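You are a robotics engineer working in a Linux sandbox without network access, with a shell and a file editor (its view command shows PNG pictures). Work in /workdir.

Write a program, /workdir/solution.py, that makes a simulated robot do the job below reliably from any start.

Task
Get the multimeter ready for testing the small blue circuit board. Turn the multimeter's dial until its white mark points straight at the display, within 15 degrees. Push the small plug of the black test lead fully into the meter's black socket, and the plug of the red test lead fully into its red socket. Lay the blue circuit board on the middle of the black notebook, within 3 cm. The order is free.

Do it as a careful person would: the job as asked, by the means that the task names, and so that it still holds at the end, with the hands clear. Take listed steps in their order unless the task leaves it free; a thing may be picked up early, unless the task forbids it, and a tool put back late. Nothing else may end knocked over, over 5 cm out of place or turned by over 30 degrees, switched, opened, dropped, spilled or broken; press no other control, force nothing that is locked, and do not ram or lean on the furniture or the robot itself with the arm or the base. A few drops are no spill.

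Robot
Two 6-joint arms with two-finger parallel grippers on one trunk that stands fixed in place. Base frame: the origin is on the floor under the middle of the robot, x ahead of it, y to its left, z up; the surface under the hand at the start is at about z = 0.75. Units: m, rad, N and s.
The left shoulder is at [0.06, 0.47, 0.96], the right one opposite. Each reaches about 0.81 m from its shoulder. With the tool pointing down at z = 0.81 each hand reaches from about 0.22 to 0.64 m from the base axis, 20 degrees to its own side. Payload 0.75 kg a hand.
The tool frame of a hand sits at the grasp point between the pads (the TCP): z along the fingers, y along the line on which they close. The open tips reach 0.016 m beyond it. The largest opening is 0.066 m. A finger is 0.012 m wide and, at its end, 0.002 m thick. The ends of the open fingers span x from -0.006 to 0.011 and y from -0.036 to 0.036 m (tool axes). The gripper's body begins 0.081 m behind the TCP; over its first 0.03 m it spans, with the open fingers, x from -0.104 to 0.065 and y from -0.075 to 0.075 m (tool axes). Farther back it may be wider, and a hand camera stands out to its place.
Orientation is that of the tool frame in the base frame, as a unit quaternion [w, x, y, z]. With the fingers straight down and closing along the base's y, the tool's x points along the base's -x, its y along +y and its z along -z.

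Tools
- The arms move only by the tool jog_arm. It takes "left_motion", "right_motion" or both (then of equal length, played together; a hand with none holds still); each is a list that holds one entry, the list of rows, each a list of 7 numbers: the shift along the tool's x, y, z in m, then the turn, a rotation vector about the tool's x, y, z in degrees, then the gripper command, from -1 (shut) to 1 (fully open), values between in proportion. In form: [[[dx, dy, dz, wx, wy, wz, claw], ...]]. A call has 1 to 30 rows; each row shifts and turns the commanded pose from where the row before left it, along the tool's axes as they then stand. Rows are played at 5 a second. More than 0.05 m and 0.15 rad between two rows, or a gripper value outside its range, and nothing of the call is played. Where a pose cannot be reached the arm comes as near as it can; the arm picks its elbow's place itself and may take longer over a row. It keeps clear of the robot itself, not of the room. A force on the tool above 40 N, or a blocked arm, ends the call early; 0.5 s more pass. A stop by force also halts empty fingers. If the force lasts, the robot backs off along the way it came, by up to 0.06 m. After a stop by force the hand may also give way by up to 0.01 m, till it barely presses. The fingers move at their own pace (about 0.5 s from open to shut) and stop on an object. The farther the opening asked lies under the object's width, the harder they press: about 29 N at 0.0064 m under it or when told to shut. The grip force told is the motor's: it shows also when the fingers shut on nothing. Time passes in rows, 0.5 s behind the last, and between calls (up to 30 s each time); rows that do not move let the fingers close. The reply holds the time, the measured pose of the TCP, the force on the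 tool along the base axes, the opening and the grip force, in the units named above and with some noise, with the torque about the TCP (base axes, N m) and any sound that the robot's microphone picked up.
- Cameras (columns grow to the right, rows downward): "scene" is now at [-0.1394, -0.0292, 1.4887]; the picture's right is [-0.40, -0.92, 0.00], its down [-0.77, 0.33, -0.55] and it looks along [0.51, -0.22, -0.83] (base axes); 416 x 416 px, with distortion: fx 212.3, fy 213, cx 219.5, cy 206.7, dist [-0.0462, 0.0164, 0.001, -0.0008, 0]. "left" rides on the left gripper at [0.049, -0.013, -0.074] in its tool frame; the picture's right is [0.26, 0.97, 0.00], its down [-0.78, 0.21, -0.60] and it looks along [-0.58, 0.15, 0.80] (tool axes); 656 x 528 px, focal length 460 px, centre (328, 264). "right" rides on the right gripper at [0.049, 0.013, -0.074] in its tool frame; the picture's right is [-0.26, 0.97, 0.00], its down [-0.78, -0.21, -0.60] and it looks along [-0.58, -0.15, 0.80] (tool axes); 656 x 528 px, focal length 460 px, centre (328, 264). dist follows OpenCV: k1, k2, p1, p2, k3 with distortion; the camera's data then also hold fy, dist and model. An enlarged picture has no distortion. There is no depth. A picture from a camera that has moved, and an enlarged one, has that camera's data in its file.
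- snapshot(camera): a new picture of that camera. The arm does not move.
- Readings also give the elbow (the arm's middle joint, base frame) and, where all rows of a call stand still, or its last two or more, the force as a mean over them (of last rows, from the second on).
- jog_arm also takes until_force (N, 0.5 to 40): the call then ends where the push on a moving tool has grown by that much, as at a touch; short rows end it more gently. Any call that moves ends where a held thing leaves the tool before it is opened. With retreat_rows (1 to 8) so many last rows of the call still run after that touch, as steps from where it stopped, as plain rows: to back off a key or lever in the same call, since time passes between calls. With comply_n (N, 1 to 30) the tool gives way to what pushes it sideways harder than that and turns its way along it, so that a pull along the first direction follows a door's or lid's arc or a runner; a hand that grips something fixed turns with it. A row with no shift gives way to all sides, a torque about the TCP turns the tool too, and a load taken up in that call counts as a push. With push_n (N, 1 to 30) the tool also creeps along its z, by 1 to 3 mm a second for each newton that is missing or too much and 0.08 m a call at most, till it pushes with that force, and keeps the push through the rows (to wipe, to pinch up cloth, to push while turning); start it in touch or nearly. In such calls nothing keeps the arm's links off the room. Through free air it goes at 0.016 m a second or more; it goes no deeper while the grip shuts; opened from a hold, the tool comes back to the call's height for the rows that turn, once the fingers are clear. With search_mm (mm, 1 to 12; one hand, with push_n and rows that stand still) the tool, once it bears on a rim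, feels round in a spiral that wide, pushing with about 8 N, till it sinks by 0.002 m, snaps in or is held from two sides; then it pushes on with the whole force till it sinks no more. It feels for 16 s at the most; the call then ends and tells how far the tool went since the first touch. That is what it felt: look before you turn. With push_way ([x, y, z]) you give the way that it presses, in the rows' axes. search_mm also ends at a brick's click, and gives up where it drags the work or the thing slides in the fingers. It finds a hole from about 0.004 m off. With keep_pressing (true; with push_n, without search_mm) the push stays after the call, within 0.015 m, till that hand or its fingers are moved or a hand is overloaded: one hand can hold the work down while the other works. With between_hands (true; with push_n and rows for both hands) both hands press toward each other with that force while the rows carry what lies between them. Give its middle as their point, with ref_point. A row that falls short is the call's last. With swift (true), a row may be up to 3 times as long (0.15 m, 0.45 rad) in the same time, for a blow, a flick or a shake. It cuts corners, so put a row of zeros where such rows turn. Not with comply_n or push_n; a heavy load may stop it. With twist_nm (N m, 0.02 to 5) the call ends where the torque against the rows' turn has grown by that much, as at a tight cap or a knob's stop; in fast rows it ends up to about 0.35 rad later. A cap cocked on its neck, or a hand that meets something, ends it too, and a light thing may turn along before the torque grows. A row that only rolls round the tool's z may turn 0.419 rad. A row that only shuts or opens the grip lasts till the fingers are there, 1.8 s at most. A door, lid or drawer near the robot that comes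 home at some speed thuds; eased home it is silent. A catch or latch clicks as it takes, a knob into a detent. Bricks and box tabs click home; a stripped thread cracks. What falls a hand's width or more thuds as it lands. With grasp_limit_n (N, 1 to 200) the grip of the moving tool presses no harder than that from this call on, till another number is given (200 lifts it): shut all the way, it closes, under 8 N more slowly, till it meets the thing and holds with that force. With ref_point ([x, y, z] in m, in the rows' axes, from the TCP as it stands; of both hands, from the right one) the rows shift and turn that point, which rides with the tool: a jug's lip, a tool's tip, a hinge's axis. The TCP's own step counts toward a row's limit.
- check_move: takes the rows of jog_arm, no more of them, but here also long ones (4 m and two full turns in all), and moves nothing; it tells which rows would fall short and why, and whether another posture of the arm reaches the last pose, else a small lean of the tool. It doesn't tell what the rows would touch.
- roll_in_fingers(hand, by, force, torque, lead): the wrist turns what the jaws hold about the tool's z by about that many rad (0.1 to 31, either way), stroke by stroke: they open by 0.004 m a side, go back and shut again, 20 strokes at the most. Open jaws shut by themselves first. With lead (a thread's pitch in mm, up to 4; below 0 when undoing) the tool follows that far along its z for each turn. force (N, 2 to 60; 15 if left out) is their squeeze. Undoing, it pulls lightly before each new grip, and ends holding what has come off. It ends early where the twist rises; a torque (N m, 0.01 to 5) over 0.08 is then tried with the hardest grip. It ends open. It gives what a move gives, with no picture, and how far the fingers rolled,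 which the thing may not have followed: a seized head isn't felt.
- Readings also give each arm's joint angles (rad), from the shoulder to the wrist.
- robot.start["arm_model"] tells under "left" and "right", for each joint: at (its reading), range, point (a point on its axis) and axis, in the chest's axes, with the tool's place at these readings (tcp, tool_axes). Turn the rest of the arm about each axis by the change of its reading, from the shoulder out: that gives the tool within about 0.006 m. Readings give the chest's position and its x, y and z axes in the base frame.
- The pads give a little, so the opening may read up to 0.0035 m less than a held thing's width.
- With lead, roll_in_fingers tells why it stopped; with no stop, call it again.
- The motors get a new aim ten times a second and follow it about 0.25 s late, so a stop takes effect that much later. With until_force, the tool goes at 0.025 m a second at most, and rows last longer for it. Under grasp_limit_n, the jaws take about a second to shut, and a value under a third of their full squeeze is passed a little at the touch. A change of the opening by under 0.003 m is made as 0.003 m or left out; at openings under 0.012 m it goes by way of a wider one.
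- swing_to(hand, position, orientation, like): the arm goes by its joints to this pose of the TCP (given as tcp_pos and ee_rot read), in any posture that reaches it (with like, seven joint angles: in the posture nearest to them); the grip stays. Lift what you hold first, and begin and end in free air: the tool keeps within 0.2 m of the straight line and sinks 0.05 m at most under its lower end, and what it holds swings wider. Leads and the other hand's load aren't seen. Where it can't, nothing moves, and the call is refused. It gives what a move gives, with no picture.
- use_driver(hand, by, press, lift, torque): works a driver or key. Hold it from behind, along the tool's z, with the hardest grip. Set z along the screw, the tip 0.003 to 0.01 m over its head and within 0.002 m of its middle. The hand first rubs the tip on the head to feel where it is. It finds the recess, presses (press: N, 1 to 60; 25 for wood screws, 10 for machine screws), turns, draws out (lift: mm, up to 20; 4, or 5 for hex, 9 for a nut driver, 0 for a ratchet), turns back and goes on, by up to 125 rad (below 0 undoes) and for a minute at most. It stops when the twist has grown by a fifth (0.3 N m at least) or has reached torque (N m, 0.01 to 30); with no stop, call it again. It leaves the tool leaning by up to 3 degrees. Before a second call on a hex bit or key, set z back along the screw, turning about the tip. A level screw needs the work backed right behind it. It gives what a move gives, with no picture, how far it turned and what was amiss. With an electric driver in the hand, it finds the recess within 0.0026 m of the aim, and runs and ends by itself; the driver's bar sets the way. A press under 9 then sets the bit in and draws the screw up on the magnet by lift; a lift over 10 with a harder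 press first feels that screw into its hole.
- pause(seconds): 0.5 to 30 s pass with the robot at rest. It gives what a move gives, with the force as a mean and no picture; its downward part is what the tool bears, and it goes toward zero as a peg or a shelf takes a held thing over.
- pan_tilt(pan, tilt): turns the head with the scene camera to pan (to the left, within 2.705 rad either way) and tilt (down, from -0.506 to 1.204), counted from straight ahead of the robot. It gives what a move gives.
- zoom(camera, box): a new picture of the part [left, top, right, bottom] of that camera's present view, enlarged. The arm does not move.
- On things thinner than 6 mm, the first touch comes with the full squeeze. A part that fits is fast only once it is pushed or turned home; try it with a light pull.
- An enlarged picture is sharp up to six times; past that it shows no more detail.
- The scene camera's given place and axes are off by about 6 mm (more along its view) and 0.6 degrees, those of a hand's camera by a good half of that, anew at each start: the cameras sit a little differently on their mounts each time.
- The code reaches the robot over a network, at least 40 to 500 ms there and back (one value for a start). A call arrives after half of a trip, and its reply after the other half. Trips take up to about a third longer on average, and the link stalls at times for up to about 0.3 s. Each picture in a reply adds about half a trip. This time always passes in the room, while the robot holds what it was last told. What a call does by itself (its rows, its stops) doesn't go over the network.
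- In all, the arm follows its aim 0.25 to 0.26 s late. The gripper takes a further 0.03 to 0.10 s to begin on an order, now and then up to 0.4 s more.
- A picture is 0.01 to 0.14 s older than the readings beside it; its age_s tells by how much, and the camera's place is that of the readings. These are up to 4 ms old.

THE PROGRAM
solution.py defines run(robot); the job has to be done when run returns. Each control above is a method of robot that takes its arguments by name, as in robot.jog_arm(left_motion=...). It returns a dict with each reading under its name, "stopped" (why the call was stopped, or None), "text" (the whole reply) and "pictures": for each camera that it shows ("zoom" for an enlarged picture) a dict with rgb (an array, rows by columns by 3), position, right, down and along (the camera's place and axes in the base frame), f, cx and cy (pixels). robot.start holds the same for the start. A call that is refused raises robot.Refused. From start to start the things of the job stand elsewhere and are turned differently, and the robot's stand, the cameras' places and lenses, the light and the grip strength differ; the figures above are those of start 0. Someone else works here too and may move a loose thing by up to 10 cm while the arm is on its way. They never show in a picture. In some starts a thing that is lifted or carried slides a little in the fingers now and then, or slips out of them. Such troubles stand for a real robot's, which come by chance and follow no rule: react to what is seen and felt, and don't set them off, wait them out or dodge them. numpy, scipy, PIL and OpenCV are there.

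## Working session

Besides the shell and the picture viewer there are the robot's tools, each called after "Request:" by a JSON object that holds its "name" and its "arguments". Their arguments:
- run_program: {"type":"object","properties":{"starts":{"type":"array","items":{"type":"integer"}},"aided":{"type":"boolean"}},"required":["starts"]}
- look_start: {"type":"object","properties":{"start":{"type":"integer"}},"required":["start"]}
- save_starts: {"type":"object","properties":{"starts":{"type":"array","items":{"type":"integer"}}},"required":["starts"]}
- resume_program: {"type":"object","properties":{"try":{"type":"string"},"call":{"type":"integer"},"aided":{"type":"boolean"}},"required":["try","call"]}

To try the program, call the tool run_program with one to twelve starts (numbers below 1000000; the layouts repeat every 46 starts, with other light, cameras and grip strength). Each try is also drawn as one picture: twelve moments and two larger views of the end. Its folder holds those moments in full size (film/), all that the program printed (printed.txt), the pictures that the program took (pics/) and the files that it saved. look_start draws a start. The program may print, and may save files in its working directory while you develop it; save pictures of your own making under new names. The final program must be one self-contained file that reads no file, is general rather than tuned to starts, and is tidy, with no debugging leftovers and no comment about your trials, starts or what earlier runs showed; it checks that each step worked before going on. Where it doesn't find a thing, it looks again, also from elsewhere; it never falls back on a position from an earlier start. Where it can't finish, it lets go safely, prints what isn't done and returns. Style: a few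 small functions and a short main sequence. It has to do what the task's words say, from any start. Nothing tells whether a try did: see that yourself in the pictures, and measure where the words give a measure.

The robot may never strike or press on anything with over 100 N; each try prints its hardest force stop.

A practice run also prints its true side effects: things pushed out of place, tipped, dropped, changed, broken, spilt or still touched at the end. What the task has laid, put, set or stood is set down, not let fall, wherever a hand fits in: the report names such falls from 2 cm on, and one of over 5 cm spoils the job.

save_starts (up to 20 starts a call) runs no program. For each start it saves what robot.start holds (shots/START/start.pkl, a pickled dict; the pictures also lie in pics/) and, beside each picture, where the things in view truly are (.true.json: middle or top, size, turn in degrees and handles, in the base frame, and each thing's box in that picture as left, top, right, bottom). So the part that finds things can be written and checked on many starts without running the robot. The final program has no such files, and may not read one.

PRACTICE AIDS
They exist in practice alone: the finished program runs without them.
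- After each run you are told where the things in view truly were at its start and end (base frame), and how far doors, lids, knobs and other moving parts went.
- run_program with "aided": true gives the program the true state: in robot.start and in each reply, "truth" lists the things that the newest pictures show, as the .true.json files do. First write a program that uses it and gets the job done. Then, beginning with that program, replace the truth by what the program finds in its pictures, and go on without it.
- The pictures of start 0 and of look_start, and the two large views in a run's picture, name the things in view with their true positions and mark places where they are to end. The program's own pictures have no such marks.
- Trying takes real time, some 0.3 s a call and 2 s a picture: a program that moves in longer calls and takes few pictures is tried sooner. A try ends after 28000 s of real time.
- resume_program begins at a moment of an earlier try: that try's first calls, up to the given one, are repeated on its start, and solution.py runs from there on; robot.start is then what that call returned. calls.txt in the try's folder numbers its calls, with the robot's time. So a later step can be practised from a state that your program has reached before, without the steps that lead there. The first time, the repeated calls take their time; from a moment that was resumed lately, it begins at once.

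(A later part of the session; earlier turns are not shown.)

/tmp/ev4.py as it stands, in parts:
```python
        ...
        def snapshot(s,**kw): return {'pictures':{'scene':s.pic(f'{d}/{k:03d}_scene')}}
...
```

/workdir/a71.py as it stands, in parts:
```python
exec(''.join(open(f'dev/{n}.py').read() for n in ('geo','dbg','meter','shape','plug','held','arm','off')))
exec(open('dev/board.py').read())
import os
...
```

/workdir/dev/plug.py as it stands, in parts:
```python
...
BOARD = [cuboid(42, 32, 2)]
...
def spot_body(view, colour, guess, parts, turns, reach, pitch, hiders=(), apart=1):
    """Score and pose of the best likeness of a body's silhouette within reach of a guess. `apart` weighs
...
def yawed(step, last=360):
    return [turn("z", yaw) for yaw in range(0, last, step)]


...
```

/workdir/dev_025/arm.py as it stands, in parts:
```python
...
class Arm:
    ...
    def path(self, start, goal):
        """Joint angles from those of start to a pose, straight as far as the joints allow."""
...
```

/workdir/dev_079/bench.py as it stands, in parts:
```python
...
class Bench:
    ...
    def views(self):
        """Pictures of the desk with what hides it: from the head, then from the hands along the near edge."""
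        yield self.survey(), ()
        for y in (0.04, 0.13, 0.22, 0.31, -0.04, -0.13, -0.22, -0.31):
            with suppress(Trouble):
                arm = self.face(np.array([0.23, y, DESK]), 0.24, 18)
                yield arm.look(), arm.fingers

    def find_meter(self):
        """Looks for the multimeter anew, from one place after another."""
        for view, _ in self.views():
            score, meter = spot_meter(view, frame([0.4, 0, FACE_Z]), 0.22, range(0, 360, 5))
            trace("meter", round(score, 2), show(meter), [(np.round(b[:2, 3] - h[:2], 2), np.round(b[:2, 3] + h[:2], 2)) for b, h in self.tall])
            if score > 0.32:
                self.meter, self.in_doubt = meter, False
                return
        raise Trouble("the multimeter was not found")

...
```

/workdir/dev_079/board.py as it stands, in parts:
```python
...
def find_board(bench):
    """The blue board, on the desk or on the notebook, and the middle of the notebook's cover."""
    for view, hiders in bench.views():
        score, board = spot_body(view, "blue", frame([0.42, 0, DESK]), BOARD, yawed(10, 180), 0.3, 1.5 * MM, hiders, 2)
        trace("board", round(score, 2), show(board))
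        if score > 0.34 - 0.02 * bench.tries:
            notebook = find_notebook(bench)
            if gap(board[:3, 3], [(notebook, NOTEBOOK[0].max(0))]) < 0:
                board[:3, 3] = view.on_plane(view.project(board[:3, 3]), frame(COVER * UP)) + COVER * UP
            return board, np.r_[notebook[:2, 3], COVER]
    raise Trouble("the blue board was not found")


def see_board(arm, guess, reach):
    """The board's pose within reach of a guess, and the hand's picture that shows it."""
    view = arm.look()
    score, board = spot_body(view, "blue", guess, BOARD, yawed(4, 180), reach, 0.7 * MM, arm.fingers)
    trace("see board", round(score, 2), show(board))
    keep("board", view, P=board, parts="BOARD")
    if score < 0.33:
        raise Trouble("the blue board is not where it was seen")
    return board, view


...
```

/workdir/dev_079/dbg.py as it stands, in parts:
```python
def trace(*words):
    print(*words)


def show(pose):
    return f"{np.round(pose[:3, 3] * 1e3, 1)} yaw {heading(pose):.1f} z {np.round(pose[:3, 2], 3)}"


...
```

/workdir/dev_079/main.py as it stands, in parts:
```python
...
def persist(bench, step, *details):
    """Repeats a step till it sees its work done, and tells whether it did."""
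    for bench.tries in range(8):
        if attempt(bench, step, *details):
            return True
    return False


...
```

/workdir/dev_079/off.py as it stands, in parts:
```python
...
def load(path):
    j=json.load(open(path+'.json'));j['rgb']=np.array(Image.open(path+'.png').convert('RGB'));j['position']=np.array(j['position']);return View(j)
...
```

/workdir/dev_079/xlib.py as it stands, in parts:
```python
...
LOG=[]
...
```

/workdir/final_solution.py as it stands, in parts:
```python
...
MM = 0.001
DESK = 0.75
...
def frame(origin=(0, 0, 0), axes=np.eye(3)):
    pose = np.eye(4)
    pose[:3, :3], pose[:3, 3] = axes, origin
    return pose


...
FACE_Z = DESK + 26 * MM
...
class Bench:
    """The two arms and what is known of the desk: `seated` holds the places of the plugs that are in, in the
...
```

```bash
cd /workdir && cat dev/lead.py
```

```text
AWAY = {"red": 90, "black": -90}  # the heading on the meter that leads away from the other socket
MEETING = DESK + 0.065  # the height at which one hand passes a plug to the other


def as_gripped(plug):
    """The pose in which the plug is held once the fingers have shut: upright, or leaning off the robot's
    plate where that is near; flat on its side if it lay; as it is if the other hand holds it."""
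    roll, pivot = roll_of(plug), frame(7 * MM * UP)
    if plug[2, 3] > MEETING - 0.015:
        return plug
    if lies(plug):
        neck = [*apply(plug, NECK)[:2], apply(plug, PLUG[0])[:, 2].min() + 4.5 * MM]
        return level(neck, heading(plug)) @ turn("x", 90 * np.sign(roll)) @ frame(-NECK)
    lean = np.interp(plug[0, 3] - PLATE_EDGE, [0.02, 0.06], [20, 0]) * plug[1, 0]
    return raised(plug @ pivot @ turn("x", lean - roll) @ inverse(pivot), -4 * MM * abs(plug[2, 1]))


def opening_for(plug):
    return 16 * MM if lies(plug) or plug[2, 3] > COVER else 24 * MM


def body_hold(flip, tilt):
    """The tool's pose in a plug's frame with the fingertips on its body."""
    return frame(6.5 * MM * UP) @ downward(flip, tilt) @ frame(-TIP)


def holds(plug):
    """Costs and tool poses in the plug's frame for taking it across its lead: by its body, or where
    it lies by its sleeve, which leaves the body free for the other hand."""
    for flip, tilt in product((180, 0), (12, 22, 2, -10, 32, -22)):
        if lies(plug):
            yield 0, frame(NECK + [0.014, 0, 0]) @ turn("x", -roll_of(plug)) @ pinch(-4.5 * MM * UP, flip, tilt)
        else:
            yield abs(tilt - 12) / 40 + flip / 900, body_hold(flip, tilt)


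def plug_grips(bench, plug):
    """Costs, arms and those holds on a plug for which there is room."""
    for arm, (cost, grip) in product(bench.arms, holds(plug)):
        pose = plug @ grip
        room = gap(apply(pose, finger_edges(opening_for(plug))), bench.blocks[1:])
        if room > (2 - bench.tries) * MM and all(arm.reaches(backed(pose, way), bench.blocks) for way in (0, 0.033)):
            yield cost + max(1 - room / 0.01, 0) + arm.strain(pose), arm, grip


def carry_cost(bench, arm, plug, place, grip):
    """The cost of taking a plug to a place: least where its lead runs back the way it came."""
    pose = place @ grip
    if not (arm.reaches(pose, bench.blocks) and arm.reaches(raised(pose, 0.025), bench.blocks)):
        return np.inf
    change = np.degrees(arm.joints_for(pose) - arm.solve(plug @ grip)) * arm.sense
    turned = change[0] - change[5] + wrap(heading(place) - heading(plug) - change[0] + change[5])
    trail = apply(inverse(plug), place[:3, 3]) - [0.06, 0, 0]
    return ((turned - np.degrees(np.arctan2(-trail[1], -trail[0]))) / 120) ** 2 + 2 * arm.strain(pose)


def room_beside(bench, pose, widths):
    """How near the fingers, so wide open at a pose in the meter's frame, come to a seated plug."""
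    tips = apply(pose, np.vstack([finger_edges(width) for width in widths]))
    spines = [apply(other, np.linspace([0, 0, 0], [18 * MM, 0, 0], 7)) for other in bench.seated.values()]
    return norm((tips[tips[:, 2] < 17 * MM, None] - np.reshape(spines, (-1, 3)))[..., :2]).min(initial=1) - 4.5 * MM


def seats(bench, arm, colour, plug, grip):
    """Costs and places in the meter's frame for taking the plug to its socket with this grip."""
    for swing in range(-90, 91, 15):
        place = level(SOCKETS[colour], AWAY[colour] + swing)
        room = room_beside(bench, place @ grip, (8 * MM, 14 * MM))
        if room > 0:
            patches = bench.in_sight(arm, bench.meter @ raised(place, 8 * MM) @ grip)
            cost = (swing / 150) ** 2 + max(1 - room / (4 * MM), 0) + max(1 - patches / 20, 0)
            yield cost + carry_cost(bench, arm, plug, bench.meter @ place, grip), place


def plug_plans(bench, colour, plug):
    """Costs, arms, grips and places for taking a standing plug to its socket."""
    return [(cost + onward, arm, grip, place) for cost, arm, grip in plug_grips(bench, plug)
            for onward, place in seats(bench, arm, colour, plug, grip)]


def stopovers(bench, arm, colour, plug, grip):
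    """Costs and poses on the bare desk where the plug can be stood and gripped anew."""
    target = (apply(bench.meter, SOCKETS[colour]) + [0.3, 0, DESK]) / 2
    for place in sorted(bench.free_places(0.02), key=lambda place: norm(place - target))[:56:7]:
        cost, yaw = min((carry_cost(bench, arm, plug, level(place, yaw), grip), yaw) for yaw in range(0, 360, 30))
        if cost < np.inf:
            stood = level(place, yaw)
            yield 2 * cost + least(plug_plans(bench, colour, stood)) + 3 * norm(place - target), stood


def meetings(bench, giver, colour, lying, hold):
    """Costs, poses in the air and holds with which the other hand can take the plug by its body."""
    taker, side = bench.other(giver), np.sign(roll_of(lying))
    places = grid((0.3, 0.36, 2), (-0.06, 0.06, 3), (MEETING, MEETING, 1))
    for place, yaw, grip in product(places, range(0, 360, 30), (body_hold(0, 22), body_hold(0, 34))):
        plug = level(place, yaw) @ turn("x", 40 * side)
        room = norm(apply(hold, finger_edges(7 * MM))[:, None] - apply(grip, finger_edges(16 * MM))).min()
        if room > 3 * MM and plug[1, 2] * np.sign(taker.shoulder[1]) > 0.3 and giver.reaches(plug @ hold, bench.blocks):
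            ways = [level(place, yaw + more) @ turn("x", 40 * side) @ grip for more in (-8, 8)]
            if all(taker.reaches(pose, bench.blocks) for pose in [backed(plug @ grip, 0.1), *ways]):
                cost = carry_cost(bench, giver, lying, plug, hold) + taker.strain(plug @ grip) - abs(plug[1, 2])
                yield cost + max(2 - room / (3 * MM), 0) + least(seats(bench, taker, colour, plug, grip)), plug, grip


def see_plug(arm, colour, guesses, reach):
    """The pose of a plug that is like one of the guesses, and its score. The guesses come in groups;
    the next one is tried where something like a plug shows, but not quite. A toppled pose needs a
    better fit, and most of all an inverted one, which from above has an upright plug's outline."""
    middle = apply(guesses[0][0], NECK)
    view = arm.look(middle, norm(apply(arm.pose, arm.lens.pose[:3, 3]) - middle) / (0.03 + 1.5 * reach))
    found = []
    for group in guesses:
        score, plug = search_plug(view, colour, group, reach, arm.fingers)
        doubt = np.interp(abs(roll_of(plug)), [18, 22, 130, 160], [0, 0.25, 0.25, 0.75])
        found.append((score - doubt, plug))
        trace("see plug", colour, round(score, 2), show(plug), round(roll_of(plug)))
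        if score > 1.3:
            break
    score, plug = max(found, key=lambda entry: entry[0])
    keep("plug", view, P=plug, tool=arm.pose, width=arm.width, colour=colour)
    return score, plug


def see_held(arm, held, parts=PLUG + [PIN]):
    """The plug's pose in the fingers, from the last one."""
    arm.expect(4.5 * MM, 11 * MM, "the plug")
    view = arm.look(apply(arm.pose, TIP), 2.6)
    near = [arm.fingers[int(arm.lens.pose[1, 3] > 0)]]
    fits, guess = [], arm.pose @ held
    for slid in np.array([0, 1.5, -1.5, 4, -4]) * MM:
        score, plug = fit_plug(view, guess @ frame(slid * UP), parts, near, [0.0015, 0.0007, 0.002, 0.02, 0.1, 0.1])
        fits.append((score - 50 * norm(plug[:3, 3] - guess[:3, 3]), plug))
        if len(fits) >= 3 and max(fit[0] for fit in fits) > 1.1:
            break
    score, plug = max(fits, key=lambda fit: fit[0])
    trace("see held", round(score, 2), np.round(step_to(arm.pose @ held, plug) * [1e3, 1e3, 1e3, 57, 57, 57], 1), arm.width)
    keep("held", view, P=plug, tool=arm.pose, width=arm.width, guess=arm.pose @ held)
    held = inverse(arm.pose) @ plug
    axis, side = held[:3, 2] * [1, 0, 1] / norm(held[::2, 2]), [0, np.sign(held[1, 1]), 0]
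    return frame(held[:3, 3], np.column_stack([np.cross(side, axis), side, axis]))


def plug_guesses(bench, colour):
    """Where the plug has been, whatever is like it and could be gripped, and the multimeter's face."""
    yield from reversed(bench.haunts[colour])
    for view, hiders in bench.views():
        for score, guess in sorted(plug_likenesses(view, colour, hiders), key=lambda entry: -entry[0])[:3]:
            trace("guess", round(score, 2), show(guess))
            grips = (grip for turned in yawed(60, 180) for grip in plug_grips(bench, guess @ turned))
            if score > 0.6 - 0.06 * bench.tries and any(grips):
                yield guess[:3, 3]
        if bench.haunts[colour]:
            yield from apply(bench.meter, grid((0.012, -0.012, 2), (-0.036, 0.044, 3), (0, 0, 1)))


def find_plug(bench, colour):
    """Looks from near by at wherever the plug may be, till it sees it standing, leaning or lying."""
    tried = [np.zeros(3)]
    for guess in plug_guesses(bench, colour):
        new = norm(tried - guess).min() > 0.012
        if new and any(arm.viewpoints(guess, bench.blocks, 0.15, 22) for arm in bench.arms):
            tried.append(guess)
            arm = bench.face(guess, 0.15, 22)
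            if guess[2] > COVER:
                bench.see_meter(arm)
            score, plug = see_plug(arm, colour, stances(guess), 0.035 if bench.tries else 0.025)
            if score > max(0.85 - 0.06 * bench.tries, 0.66) and gap(apply(plug, NECK), bench.blocks[1:4]) > 0:
                bench.haunts[colour].append(np.r_[plug[:2, 3], guess[2]])
                return plug
    raise Trouble(f"the {colour} plug was not found")


def see_again(arm, colour, plug, reach):
    """The pose of a plug that is about where it was thought to be."""
    neck = frame(apply(plug, NECK))
    guesses = [neck @ turn("z", yaw) @ inverse(neck) @ plug for yaw in range(-28, 29, 8) if abs(yaw) < 13 + 500 * reach]
    score, seen = see_plug(arm, colour, [guesses], reach)
    if score < 0.6 or lies(seen) != lies(plug):
        raise Trouble(f"the {colour} plug is not where it was seen")
    return seen


def grip_plug(bench, arm, colour, plug, grip):
    """Shuts the fingers on the plug, right down on the desk if it lies; gives its pose in them."""
    arm.travel(backed(as_gripped(plug) @ grip, 0.033), bench.blocks)
    arm.grip(opening_for(plug))
    for height, reach in [(0.013, 0.02), (-(2.5 + bench.tries / 2) * MM * lies(plug), 0.004)]:
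        plug = see_again(arm, colour, plug, reach)
        arm.settle(backed(as_gripped(plug) @ grip, height), 1.4 * MM)
    held = inverse(arm.pose) @ as_gripped(plug)
    held[1, 3] = -held[1, 2] * NECK[2]
    arm.grip(0)
    tell(arm, "plug shut")
    arm.expect(4.5 * MM, 11 * MM, "the plug")
    return held


def stand_plug(bench, arm, place, held):
    """Sets the held plug down at a place and lets go."""
    arm.travel(raised(place, 0.02) @ inverse(held), bench.blocks, 0.7)
    arm.settle(raised(place, 0.006) @ inverse(held), 2 * MM)
    arm.glide(raised(place, -MM) @ inverse(held))
    tell(arm, "plug stood")
    keep("stood", arm.look(apply(arm.pose, TIP), 2))
    arm.release(16 * MM)
    keep("stood", arm.look())


def push_home(arm, base, socket, most):
    """Presses the held plug down, ever harder and against its drift, till it snaps in or is felt to miss."""
    rest, start, offs = np.array([arm.aim] * 2), arm.q, []
    for force in range(6, most + 1, 4):
        drift = np.sum(np.subtract(offs, offs[:1]).reshape(-1, 3), 0) * [1, 1, 0]
        pressed = arm.snapped or arm.press(base, -force * UP - 1500 * drift, rest)
        offs.append(apply(arm.pose, base) - socket)
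        trace("  press", force, np.round(offs[-1] * 1e3, 1), arm.force, arm.snapped)
        beside = len(offs) > 1 and offs[0][2] < 0 and norm(offs[0][:2]) > 1.5 * MM
        if arm.snapped or not pressed or beside or offs[-1][2] < -3 * MM or norm(offs[-1][:2]) > 5 * MM:
            break
    trace("PUSH", arm.name, round(arm.slack(arm.pose), 3), force, arm.snapped)
    arm.play(rest + arm.snapped * (arm.q - start))
    trace("  eased", np.round((apply(arm.pose, base) - socket) * 1e3, 1), arm.force)


def draws_socket(bench, arm, colour):
    """Pulls the held plug up a little and tells whether its socket is seen to come along."""
    bench.glimpse_meter(arm)
    carried = inverse(arm.pose) @ bench.meter
    arm.glide(raised(arm.pose, 11 * MM))
    meter, agree = bench.pattern.track(arm.look(), arm.pose @ carried, STEADY)
    trace("LIFTS", agree, np.round(apply(meter - arm.pose @ carried, SOCKETS[colour]) * 1e3, 1))
    return agree >= 5 and norm(apply(meter, SOCKETS[colour]) - apply(arm.pose @ carried, SOCKETS[colour])) < 3 * MM


def sits_fast(bench, arm, colour):
    """Tries the held plug with a light pull, at which one that has pinched a lead pops out again."""
    home = arm.pose
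    if arm.snapped:
        arm.glide(raised(home, 5 * MM))
    else:
        arm.snapped = draws_socket(bench, arm, colour)
    trace("  pulled", np.round((arm.pose - home)[:3, 3] * 1e3, 1), arm.force, arm.snapped)
    if arm.snapped:
        arm.glide(raised(home, MM))
    return arm.snapped


def lookouts(bench, arm, pose):
    """Costs and poses near a given one, and turned like it, from which the multimeter shows well."""
    for shift in grid((-0.045, 0.045, 7), (-0.045, 0.045, 7), (0, 0, 1)):
        if arm.reaches(frame(shift) @ pose, bench.blocks, 0.006):
            yield 4 * norm(shift) + max(1 - bench.in_sight(arm, frame(shift) @ pose) / 32, 0), frame(shift) @ pose


def over(bench, place, held, height):
    """The tool's pose with the held plug at a height over its place on the multimeter."""
    return bench.meter @ raised(place, height) @ inverse(held)


def may_push(bench, arm, place, held):
    """Whether the plug still sits well in the fingers, and the hand has room to push it in."""
    tip = apply(inverse(held), TIP)
    sits = abs(tip[0]) < 5 * MM and 3 * MM < tip[2] < 12 * MM
    return sits and arm.reaches(over(bench, place, held, 0), bench.blocks, 0.004)


def line_up(bench, arm, place, held):
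    """Lowers the held plug toward its socket, looking at both on the way. Gives its pose in the fingers."""
    lookout, = cheapest(lookouts(bench, arm, over(bench, place, held, 0.028)), "the socket is out of reach")
    arm.travel(lookout, bench.blocks, 0.7)
    held = see_held(arm, held)
    bench.see_meter(arm)
    arm.glide(over(bench, place, held, 0.024))
    for height, parts in [(11 * MM, PLUG + [PIN]), (6 * MM, PLUG)]:
        arm.settle(over(bench, place, held, height), 1.5 * MM, held[:3, 3])
        held = see_held(arm, held, parts)
        bench.glimpse_meter(arm)
        trace("  over", np.round(step_to(bench.meter @ place, arm.pose @ held) * [1e3, 1e3, 1e3, 57, 57, 57], 1))
        note("over", place=place, meter=bench.meter, plug=arm.pose @ held)
        if arm.snapped or not may_push(bench, arm, place, held):
            break
    return held


def push_in(bench, arm, place, held, most):
    """Lowers the lined-up plug onto its socket and pushes it with up to so many N."""
    base = held[:3, 3]
    arm.settle(over(bench, place, held, 3.5 * MM), 0.5 * MM, base)
    arm.nudge(base, apply(bench.meter @ place, MM * UP))
    push_home(arm, base, (bench.meter @ place)[:3, 3], most)


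def sweep_socket(bench, arm, colour):
    """Strokes the shut fingers across a socket, now one way and now the other, to push a lead off it."""
    axes = np.array([1 if bench.tries % 2 else -1, np.sign(AWAY[colour]), 1]) * MM
    stroke, options = axes * [28, 5, -0.6], []
    for yaw, tilt, aside in product((90, -90, 65, -65, 115, -115), (0, 10, 20), (0, 2)):
        place = frame(SOCKETS[colour] + axes * [-12, aside, -1]) @ downward(yaw, tilt) @ frame(-TIP)
        room = min(room_beside(bench, frame(way) @ place, [0]) for way in np.linspace(0, stroke, 12))
        if room > 1.5 * MM and all(arm.reaches(bench.meter @ raised(place, up), bench.blocks) for up in (0, 0.03)):
            cost = abs(abs(yaw) - 90) / 25 + tilt / 20 + aside / 4 + 2 * arm.strain(bench.meter @ place)
            options.append((cost, place))
    place, = cheapest(options, "the socket is out of reach")
    trace("SWEEP", axes[0], round(least(options), 2), show(place))
    arm.travel(bench.meter @ raised(place, 0.03), bench.blocks)
    bench.glimpse_meter(arm)
    arm.grip(0)
    arm.settle(bench.meter @ place, 0.7 * MM)
    keep("swept", arm.look(apply(arm.pose, TIP), 2))
    arm.nudge(TIP, apply(arm.pose, TIP) + levelled(bench.meter)[:3, :3] @ stroke)
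    keep("swept", arm.look(apply(arm.pose, TIP), 2))
    arm.rise(0.025)
    arm.grip(OPENING)
    keep("swept", arm.look())


def next_seat(bench, arm, colour, held, tried=()):
    """The best place for the held plug in its socket, turned unlike those tried so that its lead lies
    otherwise; None where the socket is out of reach with this grip."""
    options = [(cost + sum(max(2 - abs(wrap(heading(place) - heading(old))) / 15, 0) for old in tried), place)
               for cost, place in seats(bench, arm, colour, arm.pose @ held, inverse(held))]
    trace("SEATS", [(round(c, 1), round(wrap(heading(p) - AWAY[colour]))) for c, p in options])
    return min(options + [(10, None)], key=lambda option: option[0])[1]


def seat_plug(bench, arm, colour, place, held):
    """Pushes the held plug into its socket, in several tries. Gives its last pose in the fingers, and
    whether a push has failed."""
    tried = []
    while place is not None and len(tried) < 3:
        held = line_up(bench, arm, place, held)
        if not arm.snapped:
            if not may_push(bench, arm, place, held):
                break
            push_in(bench, arm, place, held, 46 if len(tried) == 2 else 34)
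        if sits_fast(bench, arm, colour):
            bench.seated[colour] = place
            break
        held = see_held(arm, held)
        tried.append(place)
        place = next_seat(bench, arm, colour, held, tried)
    return held, bool(tried)


def plug_is_in(bench, colour):
    """Whether the plug is seen to stand in its socket as it was pushed in."""
    for choice in range(3):
        arm = bench.face(apply(bench.meter, [0, -0.02, 0]), 0.16, 22, choice=choice)
        bench.see_meter(arm)
        place = bench.meter @ bench.seated[colour]
        view = arm.look(apply(place, [0, 0, 8 * MM]), 3.5)
        score, _ = fit_plug(view, place, PLUG, arm.fingers, [0.0001, 0.0001, 0.0002, 0.005, 0.005, 0.1])
        plug = _  # dbg
        trace("SEATED", colour, round(score, 2), np.round(step_to(place, plug) * [1e3, 1e3, 1e3, 57, 57, 57], 1))
        keep("seated", view, P=plug, tool=arm.pose, width=arm.width)
        if score > 0.8:
            return True
    return False


def precedence(bench, colour):
    """Least for the plug to be taken first: one near its socket, where the other lead would come to lie
    on it, or near the desk's edge, where the other lead could sweep it off."""
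    plug = find_plug(bench, colour)[:3, 3]
    return norm(plug - apply(bench.meter, SOCKETS[colour])) - 4 * max(PLATE_EDGE + 0.06 - plug[0], 0)


def press_again(bench, colour, plug):
    """Grips a plug that stands in its socket and presses it home. Gives the arm and its pose in the fingers."""
    arm, grip = cheapest(plug_grips(bench, plug), f"the {colour} plug is out of reach")
    trace("PLAN again", colour)
    bench.take(arm)
    held = grip_plug(bench, arm, colour, plug, grip)
    push_home(arm, held[:3, 3], apply(arm.pose, held[:3, 3]) - 2 * MM * UP, 42)
    if sits_fast(bench, arm, colour):
        bench.seated[colour] = level(SOCKETS[colour], heading(inverse(bench.meter) @ plug))
    return arm, held


def pick_up(bench, arm, colour, plug, grip):
    """Grips the plug and lifts it; gives its pose in the fingers."""
    bench.take(arm)
    held = grip_plug(bench, arm, colour, plug, grip)
    bench.haunts[colour].append(bench.ground(apply(arm.pose, TIP)))
    arm.rise(0.025)
    return held


def hand_over(bench, colour, lying):
    """One hand lifts a lying plug by its sleeve, the other takes it by its body. Gives that arm and
    the plug's pose in its fingers."""
    options = [(cost + onward, giver, hold, plug, grip) for cost, giver, hold in plug_grips(bench, as_gripped(lying))
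               for onward, plug, grip in meetings(bench, giver, colour, as_gripped(lying), hold)]
    giver, hold, plug, grip = cheapest(options, f"the {colour} plug lies out of reach")
    taker = leaver = bench.other(giver)
    trace("PLAN hand", colour, giver.name, round(least(options), 2), "flip", round(heading(hold)), show(plug))
    bench.take(taker)
    held = pick_up(bench, giver, colour, lying, hold)
    bench.haunts[colour].append(bench.ground(plug[:3, 3]))
    giver.travel(plug @ inverse(held), bench.blocks, 0.7)
    giver.expect(4.5 * MM, 11 * MM, "the plug")
    taker.travel(backed(plug @ grip, 0.1), bench.blocks)
    try:
        held = inverse(giver.pose) @ see_again(taker, colour, giver.pose @ held, 0.035)
        with suppress(Trouble):
            giver.glide(levelled(plug) @ inverse(levelled(giver.pose @ held)) @ giver.pose)
        held, leaver = grip_plug(bench, taker, colour, giver.pose @ held, grip), giver
        taker.gripped_at = level(bench.ground(plug[:3, 3]), heading(plug)) @ inverse(held)
    finally:
        leaver.grip(12 * MM)
        leaver.glide(backed(leaver.pose, 0.08))
        bench.park(leaver)
    return taker, held


def take_plug(bench, colour, seen):
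    """Gets the plug into a hand. Gives the arm, the plug's pose in its fingers, and its place in the
    socket, or None where that is out of reach with this grip."""
    in_socket = norm((seen[:3, 3] - apply(bench.meter, SOCKETS[colour])) * [1, 1, 0.2]) < 2.5 * MM
    if in_socket or lies(seen):
        arm, held = (press_again if in_socket else hand_over)(bench, colour, seen)
        return arm, held, next_seat(bench, arm, colour, held)
    plans = [plan for plan in plug_plans(bench, colour, as_gripped(seen)) if plan[0] < 3 + bench.tries]
    grips = [(*grip, None) for grip in plug_grips(bench, as_gripped(seen))]
    arm, grip, place = cheapest(plans or grips, f"the {colour} plug is out of reach")
    trace("PLAN", colour, round(min(p[0] for p in plans or grips), 2), arm.name, "flip", round(heading(grip) + 180) % 360, "tilt", round(-np.degrees(np.arcsin(grip[2, 0]))), "swing", None if place is None else round(wrap(heading(place) - AWAY[colour])))
    return arm, pick_up(bench, arm, colour, seen, grip), place


def carry_plug(bench, colour, seen):
    """Takes the plug to its socket, or else stands it at a better place."""
    arm, held, place = take_plug(bench, colour, seen)
    try:
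        if colour not in bench.seated:
            held, failed = seat_plug(bench, arm, colour, place, see_held(arm, held))
        if colour in bench.seated:
            arm.release(14 * MM)
        else:
            places = stopovers(bench, arm, colour, arm.gripped_at @ held, inverse(held))
            trace("STOPOVER")
            stand_plug(bench, arm, *cheapest(places, "there is no room for a plug"), held)
    finally:
        bench.haunts[colour].append(bench.ground(apply(arm.pose, TIP)))
    if colour not in bench.seated and failed:
        sweep_socket(bench, arm, colour)


def plug_in(bench, colour):
    """True where the plug is seen home in its socket; else does the next thing to get it there."""
    if colour in bench.seated and plug_is_in(bench, colour):
        return True
    plug = find_plug(bench, colour)
    bench.seated.pop(colour, None)
    carry_plug(bench, colour, plug)
    return False
```

```bash
cd /workdir && ls shots | head -3 && ls shots/$(ls shots | head -1)/pics && python3 - <<'E'
import json,glob,collections,numpy as np
R=collections.defaultdict(dict)
for p in glob.glob('shots/*/pics/*.true.json'):
    s=p.split('/')[1]
    d=json.load(open(p))
    things=d if isinstance(d,list) else d.get('things',d)
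    for t in things:
        pos=t.get('middle') or t.get('top')
        if pos: R[t['name']][s]=pos
for n,v in R.items():
    a=np.array(list(v.values()))
    print(n,len(a),np.round(a.min(0),3),np.round(a.max(0),3))
E
sed -n 115,145p dev/meter.py
```

```text
0
1
10
000_left.json
000_left.png
000_left.true.json
000_right.json
000_right.png
000_right.true.json
000_scene.json
000_scene.png
000_scene.true.json
            agree = np.sum(norm(view.project(apply(pose, points)) - pixels) * scale < 0.35 * MM)
        return pose, agree


def spot_meter(view, guess, reach, yaws, heights=(0,)):
    """Score and pose of the best likeness of the meter's face within reach of a guess."""
    def features(image):
        return np.tanh(4 * detail(cv2.GaussianBlur(image, (0, 0), 0.8), MM, 3 * MM))

    template, found = features(meter_sketch((0.05, 0.08), MM))[15:-15, 18:-18], []
    template -= template.mean()
    energy = np.sum(template ** 2)
    for plane in (raised(guess, height) for height in heights):
        image, seen = view.plan(plane, (reach + 0.075,) * 2, MM)
        image = features(image) * seen
        for yaw in yaws:
            matrix = cv2.getRotationMatrix2D((np.array(image.shape) - 1) / 2, -float(yaw), 1)
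            turned = cv2.warpAffine(image, matrix, image.shape)
            spread = cv2.boxFilter(turned ** 2, -1, template.shape[::-1], normalize=False)[65:-65, 32:-32]
            scores = cv2.matchTemplate(turned, template, cv2.TM_CCORR) / np.sqrt((spread + 0.1 * energy) * energy)
            _, score, _, pixel = cv2.minMaxLoc(scores)
            found.append((score, plane @ turn("z", yaw) @ frame(plan_point(scores, pixel, MM))))
    return max(found, key=lambda entry: entry[0])


def mark_direction(view, meter):
    """The yaw of the dial's white mark in the meter's frame, or None where it does not show."""
    yaws = np.arange(360)
    spots = grid((9 * MM, 14.5 * MM, 12), (-2 * MM, 2 * MM, 3), (BAR_TOP, BAR_TOP, 1))
    pixels = np.float32([view.project(apply(meter @ turn("z", yaw), spots)) for yaw in yaws])
    shade = cv2.remap(np.log(view.rgb.min(-1) + 25), pixels, None, cv2.INTER_LINEAR).reshape(-1, 3, 12)
```

```bash
cd /workdir && head -c 900 shots/0/pics/000_scene.true.json; echo; ls shots | wc -l
```

```text
{"time_s": 0.0, "things": [{"name": "range dial", "centre": [0.349, -0.048, 0.78], "handles": [[0.349, -0.048, 0.783]], "moves": "turns", "axis": [0.0, 0.0, -1.0], "pivot": [0.349, -0.048, 0.776], "now": 45.0, "shut_open": [0.0, 270.0], "box": [172, 203, 181, 210]}, {"name": "multimeter", "centre": [0.353, -0.048, 0.763], "size": [0.068, 0.126, 0.026], "yaw": -95.0, "tilt": 0, "foot_top_z": [0.75, 0.776], "box": [165, 192, 189, 224]}, {"name": "salvaged circuit board", "centre": [0.3, -0.166, 0.754], "size": [0.042, 0.032, 0.008], "yaw": -109.0, "tilt": 0, "foot_top_z": [0.75, 0.758], "box": [204, 206, 214, 213]}, {"name": "notebook", "centre": [0.59, -0.138, 0.756], "size": [0.155, 0.21, 0.013], "yaw": -90.0, "tilt": 0, "foot_top_z": [0.75, 0.763],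 "box": [160, 144, 204, 184]}, {"name": "test probe", "centre": [0.348, 0.19, 0.755], "size": [0.112, 0.013, 0.013], "yaw": -90.0, "tilt": 22
20
```

```bash
cd /workdir && python3 - <<'E'
import json,glob,collections,numpy as np
R=collections.defaultdict(dict)
for p in glob.glob('shots/*/pics/*scene.true.json'):
    s=p.split('/')[1]
    d=json.load(open(p))
    for i,t in enumerate(d['things']):
        R[t['name']][s,i]=t['centre']
for n,v in R.items():
    a=np.array(list(v.values()))
    print(n,len(a),np.round(a.min(0),3),np.round(a.max(0),3))
E
grep -h "^meter" runs/07[3-8]_*/log.txt | head -3;  grep -h " meter " runs/07[3-8]_*/log.txt | head -3
```

```text
range dial 20 [ 0.28 -0.05  0.78] [0.456 0.128 0.78 ]
test lead plug 13 [ 0.284 -0.195  0.757] [0.445 0.191 0.758]
multimeter 20 [ 0.276 -0.05   0.763] [0.457 0.132 0.763]
salvaged circuit board 20 [ 0.249 -0.175  0.754] [ 0.448 -0.024  0.754]
notebook 20 [ 0.52  -0.176  0.756] [0.647 0.014 0.756]
spare circuit board 18 [ 0.37  -0.29   0.754] [ 0.47  -0.14   0.754]
test probe 36 [ 0.291 -0.26   0.755] [0.403 0.29  0.756]
glass fuse 15 [ 0.492 -0.352  0.757] [ 0.622 -0.203  0.757]
ruler 12 [ 0.426 -0.36   0.751] [ 0.526 -0.26   0.751]
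blown fuse 8 [ 0.532 -0.304  0.757] [ 0.632 -0.204  0.757]
test lead 31 [ 0.189 -0.082  0.68 ] [0.417 0.351 0.759]
parts tray 6 [ 0.535 -0.37   0.758] [ 0.635 -0.32   0.758]
power resistor 8 [ 0.486 -0.41   0.758] [ 0.63  -0.358  0.758]
small battery 49 [0.461 0.088 0.759] [0.574 0.296 0.759]
case screw 32 [ 0.502 -0.003  0.756] [0.566 0.158 0.756]
screw tray 3 [0.525 0.05  0.756] [0.525 0.1   0.756]
battery tray 5 [0.51  0.12  0.758] [0.56  0.27  0.758]
steel parts dish 4 [ 0.35  -0.48   0.771] [ 0.4   -0.43   0.771]
meter 0.58 [348.8  66.9 776. ] yaw 80.0 z [0. 0. 1.] [(array([0.44, 0.38]), array([0.89, 0.58]))]
meter 0.47 [449. -12. 776.] yaw 90.0 z [0. 0. 1.] [(array([0.43, 0.28]), array([0.89, 0.58]))]
meter 0.45 [425.7  -7.7 776. ] yaw 10.0 z [0. 0. 1.] [(array([0.45, 0.34]), array([0.89, 0.58]))]
```

```bash
cd /workdir && cat > /tmp/e1.py <<'E'
import sys; sys.path.insert(0,'/workdir'); from ed import *
sub('dev/board.py','''        score, board = spot_body(view, "blue", frame([0.42, 0, DESK]), BOARD, yawed(10, 180), 0.3, 1.5 * MM, hiders, 2)
        trace("board", round(score, 2), show(board))
        if score > 0.34 - 0.02 * bench.tries:''','''        score, board = spot_body(view, "blue", middle, BOARD, yawed(10, 180), (0.3, 0.48), 1.5 * MM, hiders, 2)
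        trace("board", round(score, 2), show(board))
        if score > 0.45 - 0.02 * bench.tries:''')
sub('dev/board.py','''    for view, hiders in bench.views():
        score, board''','''    middle = frame([0.42, 0, DESK])
    for view, hiders in bench.views():
        score, board''')
sub('dev/board.py','reach, 0.7 * MM, arm.fingers)\n    trace("see board"','reach, 0.7 * MM, arm.fingers, 2)\n    trace("see board"')
sub('dev/board.py','if score < 0.33:','if score < 0.28:')
sub('dev/bench.py','frame([0.4, 0, FACE_Z]), 0.22,','frame([0.4, 0, FACE_Z]), 0.26,')
E
python3 /tmp/e1.py; git diff --no-index dev_079 dev | head -90; cat mk.sh; grep -h "^board" runs/07[3-8]_*/log.txt | awk '{print $2}' | sort -n | head -20 | tr '\n' ' '
```

```text
#!/bin/bash
cd /workdir/dev; cat geo.py dbg.py meter.py shape.py plug.py held.py arm.py bench.py dial.py board.py lead.py "$@" > ../solution.py; python3 -m py_compile ../solution.py
laid laid laid laid laid laid laid laid laid laid laid laid laid laid laid laid laid laid laid laid bash: git: command not found
```

```bash
cd /workdir && cat > /tmp/e2.py <<'E'
import sys; sys.path.insert(0,'/workdir'); from ed import *
sub('dev/board.py','    middle = frame([0.42, 0, DESK])\n','    desk = frame([0.42, 0, DESK])\n')
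sub('dev/board.py','"blue", middle, BOARD','"blue", desk, BOARD')
E
python3 /tmp/e2.py; diff -r dev_079 dev; grep -h "^board 0" runs/07[3-8]_*/log.txt | awk '{print $2}' | sort -n | head -20 | tr '\n' ' '; cat runs/081_start44/printed.txt; sed -n 1,80p runs/081_start44/calls.txt | cut -c1-120 | sed -n 50,75p
```

```text
diff -r dev_079/bench.py dev/bench.py
107c107
<             score, meter = spot_meter(view, frame([0.4, 0, FACE_Z]), 0.22, range(0, 360, 5))
---
>             score, meter = spot_meter(view, frame([0.4, 0, FACE_Z]), 0.26, range(0, 360, 5))
diff -r dev_079/board.py dev/board.py
16a17
>     desk = frame([0.42, 0, DESK])
18c19
<         score, board = spot_body(view, "blue", frame([0.42, 0, DESK]), BOARD, yawed(10, 180), 0.3, 1.5 * MM, hiders, 2)
---
>         score, board = spot_body(view, "blue", desk, BOARD, yawed(10, 180), (0.3, 0.48), 1.5 * MM, hiders, 2)
20c21
<         if score > 0.34 - 0.02 * bench.tries:
---
>         if score > 0.45 - 0.02 * bench.tries:
31c32
<     score, board = spot_body(view, "blue", guess, BOARD, yawed(4, 180), reach, 0.7 * MM, arm.fingers)
---
>     score, board = spot_body(view, "blue", guess, BOARD, yawed(4, 180), reach, 0.7 * MM, arm.fingers, 2)
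34c35
<     if score < 0.33:
---
>     if score < 0.28:
diff -r dev_079/plug.py dev/plug.py
38c38
<     image, seen = view.plan(plane, (reach + side * pitch,) * 2, pitch, hiders)
---
>     image, seen = view.plan(plane, reach + np.full(2, side * pitch), pitch, hiders)
0.45 0.46 0.46 0.46 0.46 0.46 0.46 0.46 0.46 0.46 0.46 0.46 0.46 0.46 0.46 0.46 0.46 0.46 0.46 0.46 Trouble: the blue board is not where it was seen.
Trouble: the blue board is not in the fingers.
Trouble: the blue board was not found.
Trouble: the blue board was not found.
Trouble: the blue board was not found.
Trouble: the blue board was not found.
Trouble: the blue board is not where it was seen.
Trouble: the blue board is not where it was seen.
Trouble: the blue board was not found.
Trouble: the blue board was not found.
Trouble: the blue board was not found.
Trouble: the blue board was not found.
Trouble: the blue board was not found.
Trouble: the blue board was not found.
Trouble: the blue board is not where it was seen.
Trouble: the blue board is not where it was seen.
Trouble: the blue board was not found.
Trouble: the blue board was not found.
Trouble: the blue board was not found.
Trouble: the blue board was not found.
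Trouble: the blue board was not found.
Trouble: the blue board was not found.
Trouble: the blue board is not where it was seen.
Trouble: the blue board is not where it was seen.
Not done: the blue board.
50 104.0 s zoom
51 104.5 s zoom
52 105.1 s zoom
53 107.3 s pan_tilt
54 107.6 s snapshot
55 108.2 s zoom
56 108.7 s zoom
57 109.2 s zoom
58 111.0 s jog_arm
59 116.1 s jog_arm
60 116.4 s snapshot
61 123.8 s jog_arm
62 125.2 s jog_arm
63 125.5 s snapshot
64 130.6 s jog_arm
65 130.9 s snapshot
66 134.7 s jog_arm
67 135.1 s snapshot
68 140.9 s jog_arm
69 141.2 s snapshot
70 144.7 s jog_arm
71 145.1 s snapshot
72 147.9 s jog_arm
73 148.2 s snapshot
74 150.7 s jog_arm
75 151.0 s snapshot
```

```bash
cd /workdir && grep "^board 0" runs/07[3-8]_*/log.txt | awk '{split($1,a,"/"); if ($2<0.6) print a[2], $2,$3,$4,$5,$6}' | sort | uniq -c | sort -k3,3n | head -50
```

```text
      1 074_start122 0.45 [ 604.5 -297. 750.
      2 074_start122 0.46 [ 606. -297. 750.]
      5 074_start122 0.46 [ 604.5 -297. 750.
     16 074_start122 0.46 [ 604.5 -295.5 750.
      2 076_start159 0.58 [604.5 -9. 750. ]
      1 076_start159 0.59 [604.5 -9. 750. ]
```

```bash
cd /workdir && cat dev/e28.py; ./mk.sh xlib.py main.py && cp -r dev dev_082 && tail -5 solution.py | cut -c1-100; grep -n "resume\|^def run" solution.py
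```

```text
def run(robot):
    robot.start["pictures"] = {name: robot.snapshot(camera=name)["pictures"][name] for name in ("left", "right")}
    bench = Bench(robot)
    left, right = bench.arms
    left.mount, left.offsets = np.array([-0.8, -0.4, -2.3]) * MM, np.array([0.5, 10.4, -8.4, 4.8, -8.1, 20.]) * MM
    right.mount, right.offsets = np.array([1.1, 0.6, -9.]) * MM, np.array([14.5, 21.5, -16.4, -63.7, 8.1, 23.5]) * MM
    left.calibrated = right.calibrated = True
    bench.seated["red"] = level(SOCKETS["red"], 60)
    print(persist(bench, plug_in, "black"))
    print('\n'.join(l[:130] for l in LOG if l.startswith(('PLAN','PUSH','STOP','SWEEP','plug shut','SEATED','LIFTS','TROUBLE')))[:1500])
    for arm in bench.arms:
        with suppress(Trouble):
            bench.park(arm)
    print("Not done: " + ", ".join(left) + "." if left else "All done.")
    print('\n'.join(l[:60] for l in LOG if l.startswith(('PLAN r','PLAN bl','PUSH','STOP','LYING','B
1841:def run(robot):
```

Request:
{"name": "resume_program", "arguments": {"try": "081_start44", "call": 61, "aided": true}}

```text
start 44: the program crashed; ended at 124 s after 0 calls; force stops 0; side effects: none; picture: runs/082_start44/film.png
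truly, at the start (base frame, m): range dial middle [0.42, -0.037, 0.78], turned to 45.0 degrees (shut 0.0, open 270.0); multimeter middle [0.421, -0.041, 0.763], turned -168.0 degrees; salvaged circuit board middle [0.395, -0.294, 0.754], turned -13.0 degrees; notebook middle [0.613, -0.099, 0.756], turned 82.0 degrees; test lead middle [0.352, 0.195, 0.752]; test probe middle [0.398, 0.19, 0.755], turned -90.0 degrees; test lead middle [0.253, 0.017, 0.746]; test probe middle [0.342, -0.26, 0.755], turned -89.0 degrees; small battery middle [0.529, 0.138, 0.759], turned -78.0 degrees; small battery middle [0.511, 0.196, 0.759], turned -87.0 degrees; spare circuit board middle [0.42, -0.24, 0.754], turned -90.0 degrees; case screw middle [0.552, 0.057, 0.756], turned 50.0 degrees; small battery middle [0.545, 0.195, 0.759], turned -91.0 degrees; case screw middle [0.566, 0.047, 0.756], turned -50.0 degrees; small battery middle [0.574, 0.139, 0.759], turned -98.0 degrees; battery tray middle [0.56, 0.17, 0.758], turned -88.0 degrees
truly, at the end (base frame, m): range dial middle [0.419, -0.037, 0.78], turned to 135.5 degrees (shut 0.0, open 270.0); multimeter middle [0.42, -0.041, 0.763], turned -167.0 degrees; salvaged circuit board middle [0.365, -0.356, 0.754], turned -14.0 degrees; notebook middle [0.613, -0.099, 0.756], turned 82.0 degrees; case screw middle [0.552, 0.057, 0.756], turned 50.0 degrees; case screw middle [0.566, 0.047, 0.756], turned -50.0 degrees; screw tray middle [0.575, 0.05, 0.756], turned -94.0 degrees; case screw middle [0.579, 0.056, 0.756], turned 5.0 degrees; small battery middle [0.529, 0.138, 0.759], turned -78.0 degrees; case screw middle [0.593, 0.044, 0.756], turned -10.0 degrees; test lead middle [0.253, 0.017, 0.746]; small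 battery middle [0.574, 0.139, 0.759], turned -98.0 degrees; test probe middle [0.398, 0.19, 0.755], turned -90.0 degrees; small battery middle [0.511, 0.196, 0.759], turned -87.0 degrees; battery tray middle [0.56, 0.17, 0.758], turned -88.0 degrees; test lead middle [0.352, 0.195, 0.752]
truly, parts that move: range dial turns from 0 (shut) to 270 (open) degrees: 45 at the start, 44.4 to 135.5 on the way, 135.5 at the end
Traceback (most recent call last):
  File "solution.py", line 1843, in run
    bench = Bench(robot)
  File "solution.py", line 936, in __init__
    self.arms = [Arm(robot, "left"), Arm(robot, "right")]
                 ~~~^^^^^^^^^^^^^^^
  File "solution.py", line 610, in __init__
    self.lens = View(robot.start["pictures"][name])
                     ~~~~~~~~~~~~~~~~~~~~~~~^^^^^^
KeyError: 'left'
```

```bash
cd /workdir && cat > dev/e29.py <<'E'


def run(robot):
    robot.start["pictures"] = {name: robot.snapshot(camera=name)["pictures"][name] for name in ("left", "right")}
    bench = Bench(robot)
    print(persist(bench, lay_board, True), persist(bench, lay_board))
    print('\n'.join(l[:130] for l in LOG if l.startswith(('PLAN','board','see board','TROUBLE')))[:1500])
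E
./mk.sh xlib.py main.py e29.py
```

```text
(no output)
```

Request:
{"name": "resume_program", "arguments": {"try": "081_start44", "call": 61, "aided": true}}

```text
start 44: the program ran to its end; ended at 231 s after 61 calls; force stops 0; side effects: none; picture: runs/083_start44/film.png
truly, at the start (base frame, m): range dial middle [0.42, -0.037, 0.78], turned to 45.0 degrees (shut 0.0, open 270.0); multimeter middle [0.421, -0.041, 0.763], turned -168.0 degrees; salvaged circuit board middle [0.395, -0.294, 0.754], turned -13.0 degrees; notebook middle [0.613, -0.099, 0.756], turned 82.0 degrees; test lead middle [0.352, 0.195, 0.752]; test probe middle [0.398, 0.19, 0.755], turned -90.0 degrees; test lead middle [0.253, 0.017, 0.746]; test probe middle [0.342, -0.26, 0.755], turned -89.0 degrees; small battery middle [0.529, 0.138, 0.759], turned -78.0 degrees; small battery middle [0.511, 0.196, 0.759], turned -87.0 degrees; spare circuit board middle [0.42, -0.24, 0.754], turned -90.0 degrees; case screw middle [0.552, 0.057, 0.756], turned 50.0 degrees; small battery middle [0.545, 0.195, 0.759], turned -91.0 degrees; case screw middle [0.566, 0.047, 0.756], turned -50.0 degrees; small battery middle [0.574, 0.139, 0.759], turned -98.0 degrees; battery tray middle [0.56, 0.17, 0.758], turned -88.0 degrees
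truly, at the end (base frame, m): range dial middle [0.419, -0.037, 0.78], turned to 135.5 degrees (shut 0.0, open 270.0); test lead plug middle [0.287, -0.058, 0.759], turned 10.0 degrees; multimeter middle [0.42, -0.041, 0.763], turned -167.0 degrees; salvaged circuit board middle [0.609, -0.093, 0.767], turned -55.0 degrees; notebook middle [0.613, -0.099, 0.756], turned 82.0 degrees; test probe middle [0.342, -0.26, 0.755], turned -89.0 degrees; test lead middle [0.352, 0.195, 0.752]; steel parts dish middle [0.35, -0.48, 0.771], turned -90.0 degrees; spare circuit board middle [0.42, -0.24, 0.754], turned -90.0 degrees; test probe middle [0.398, 0.19, 0.755], turned -90.0 degrees; ruler middle [0.476, -0.36, 0.751], turned -90.0 degrees; glass fuse middle [0.542, -0.303, 0.757], turned -98.0 degrees; small battery middle [0.511, 0.196, 0.759], turned -87.0 degrees; power resistor middle [0.536, -0.408, 0.758], turned -84.0 degrees; test lead middle [0.253, 0.017, 0.746]; small battery middle [0.545, 0.195, 0.759], turned -91.0 degrees
truly, parts that move: range dial turns from 0 (shut) to 270 (open) degrees: 45 at the start, 45 to 135.5 on the way, 135.5 at the end
True True
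board 0.53 [ 375. -363.  750.] yaw 150.0 z [0. 0. 1.]
see board 0.76 [ 367.3 -359.5  750. ] yaw 166.0 z [0. 0. 1.]
PLAN leads 0 1 False []
PLAN board right 0.054 0.057 [ 367.  -360.9  767.5] yaw -104.0 z [ 0.063  0.251 -0.966] [ 610.1 -103.3  780.3] yaw -146.3 z [ 0.53
see board 0.67 [ 368.7 -358.8  750. ] yaw 166.0 z [0. 0. 1.]
board shut None [ 366.5 -362.8  766.3] yaw -97.4 z [ 0.061  0.202 -0.977] [-6.8  4.7 18. ] [0.27, 1.06, -0.15] 0.0411 27.6 []
board laid None [ 610.7 -101.3  782.4] yaw -142.9 z [ 0.536  0.336 -0.774] [-3.   0.7 10.1] [0.49, -0.21, -0.09] 0.041 26.7 []
board 0.69 [ 640.5 -100.5  750. ] yaw 130.0 z [0. 0. 1.]
board 0.69 [ 640.5 -100.5  750. ] yaw 130.0 z [0. 0. 1.]
```

```bash
cd /workdir && python3 final.py && cp final_solution.py solution.py && wc -l solution.py && diff runs/081_start34/solution.py solution.py; ls runs | sed 's/.*start//' | sort -n | uniq | tr '\n' ' '
```

```text
unused top set()
unused attrs set()
long meter_sketch 28
long fit_outline 24
long search_plug 27
long turn_dial 24
long hand_over 23
long take 24
no doc ['__init__', '__init__', '__init__', '__init__']
1771 lines 163 functions
1770 solution.py
444c444
<     image, seen = view.plan(plane, (reach + side * pitch,) * 2, pitch, hiders)
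---
>     image, seen = view.plan(plane, reach + np.full(2, side * pitch), pitch, hiders)
993c993
<             score, meter = spot_meter(view, frame([0.4, 0, FACE_Z]), 0.22, range(0, 360, 5))
---
>             score, meter = spot_meter(view, frame([0.4, 0, FACE_Z]), 0.26, range(0, 360, 5))
1136a1137
>     desk = frame([0.42, 0, DESK])
1138,1139c1139,1140
<         score, board = spot_body(view, "blue", frame([0.42, 0, DESK]), BOARD, yawed(10, 180), 0.3, 1.5 * MM, hiders, 2)
<         if score > 0.34 - 0.02 * bench.tries:
---
>         score, board = spot_body(view, "blue", desk, BOARD, yawed(10, 180), (0.3, 0.48), 1.5 * MM, hiders, 2)
>         if score > 0.45 - 0.02 * bench.tries:
1150,1151c1151,1152
<     score, board = spot_body(view, "blue", guess, BOARD, yawed(4, 180), reach, 0.7 * MM, arm.fingers)
<     if score < 0.33:
---
>     score, board = spot_body(view, "blue", guess, BOARD, yawed(4, 180), reach, 0.7 * MM, arm.fingers, 2)
>     if score < 0.28:
0 1 2 3 4 5 6 7 8 9 10 11 12 13 14 15 16 17 18 19 20 21 22 23 24 25 26 27 28 29 30 31 32 33 34 35 36 37 38 39 40 41 42 43 44 45 46 48 49 52 54 56 68 71 73 75 78 93 94 95 96 97 98 99 100 101 102 103 104 105 106 107 108 109 110 111 112 113 114 115 116 117 118 119 120 121 122 123 124 125 138 139 140 141 142 143 144 145 146 147 148 149 150 151 152 153 154 155 156 157 158 159 160 161 162 163 164 165 166 167 168 169 170 171 193 207 216 
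```

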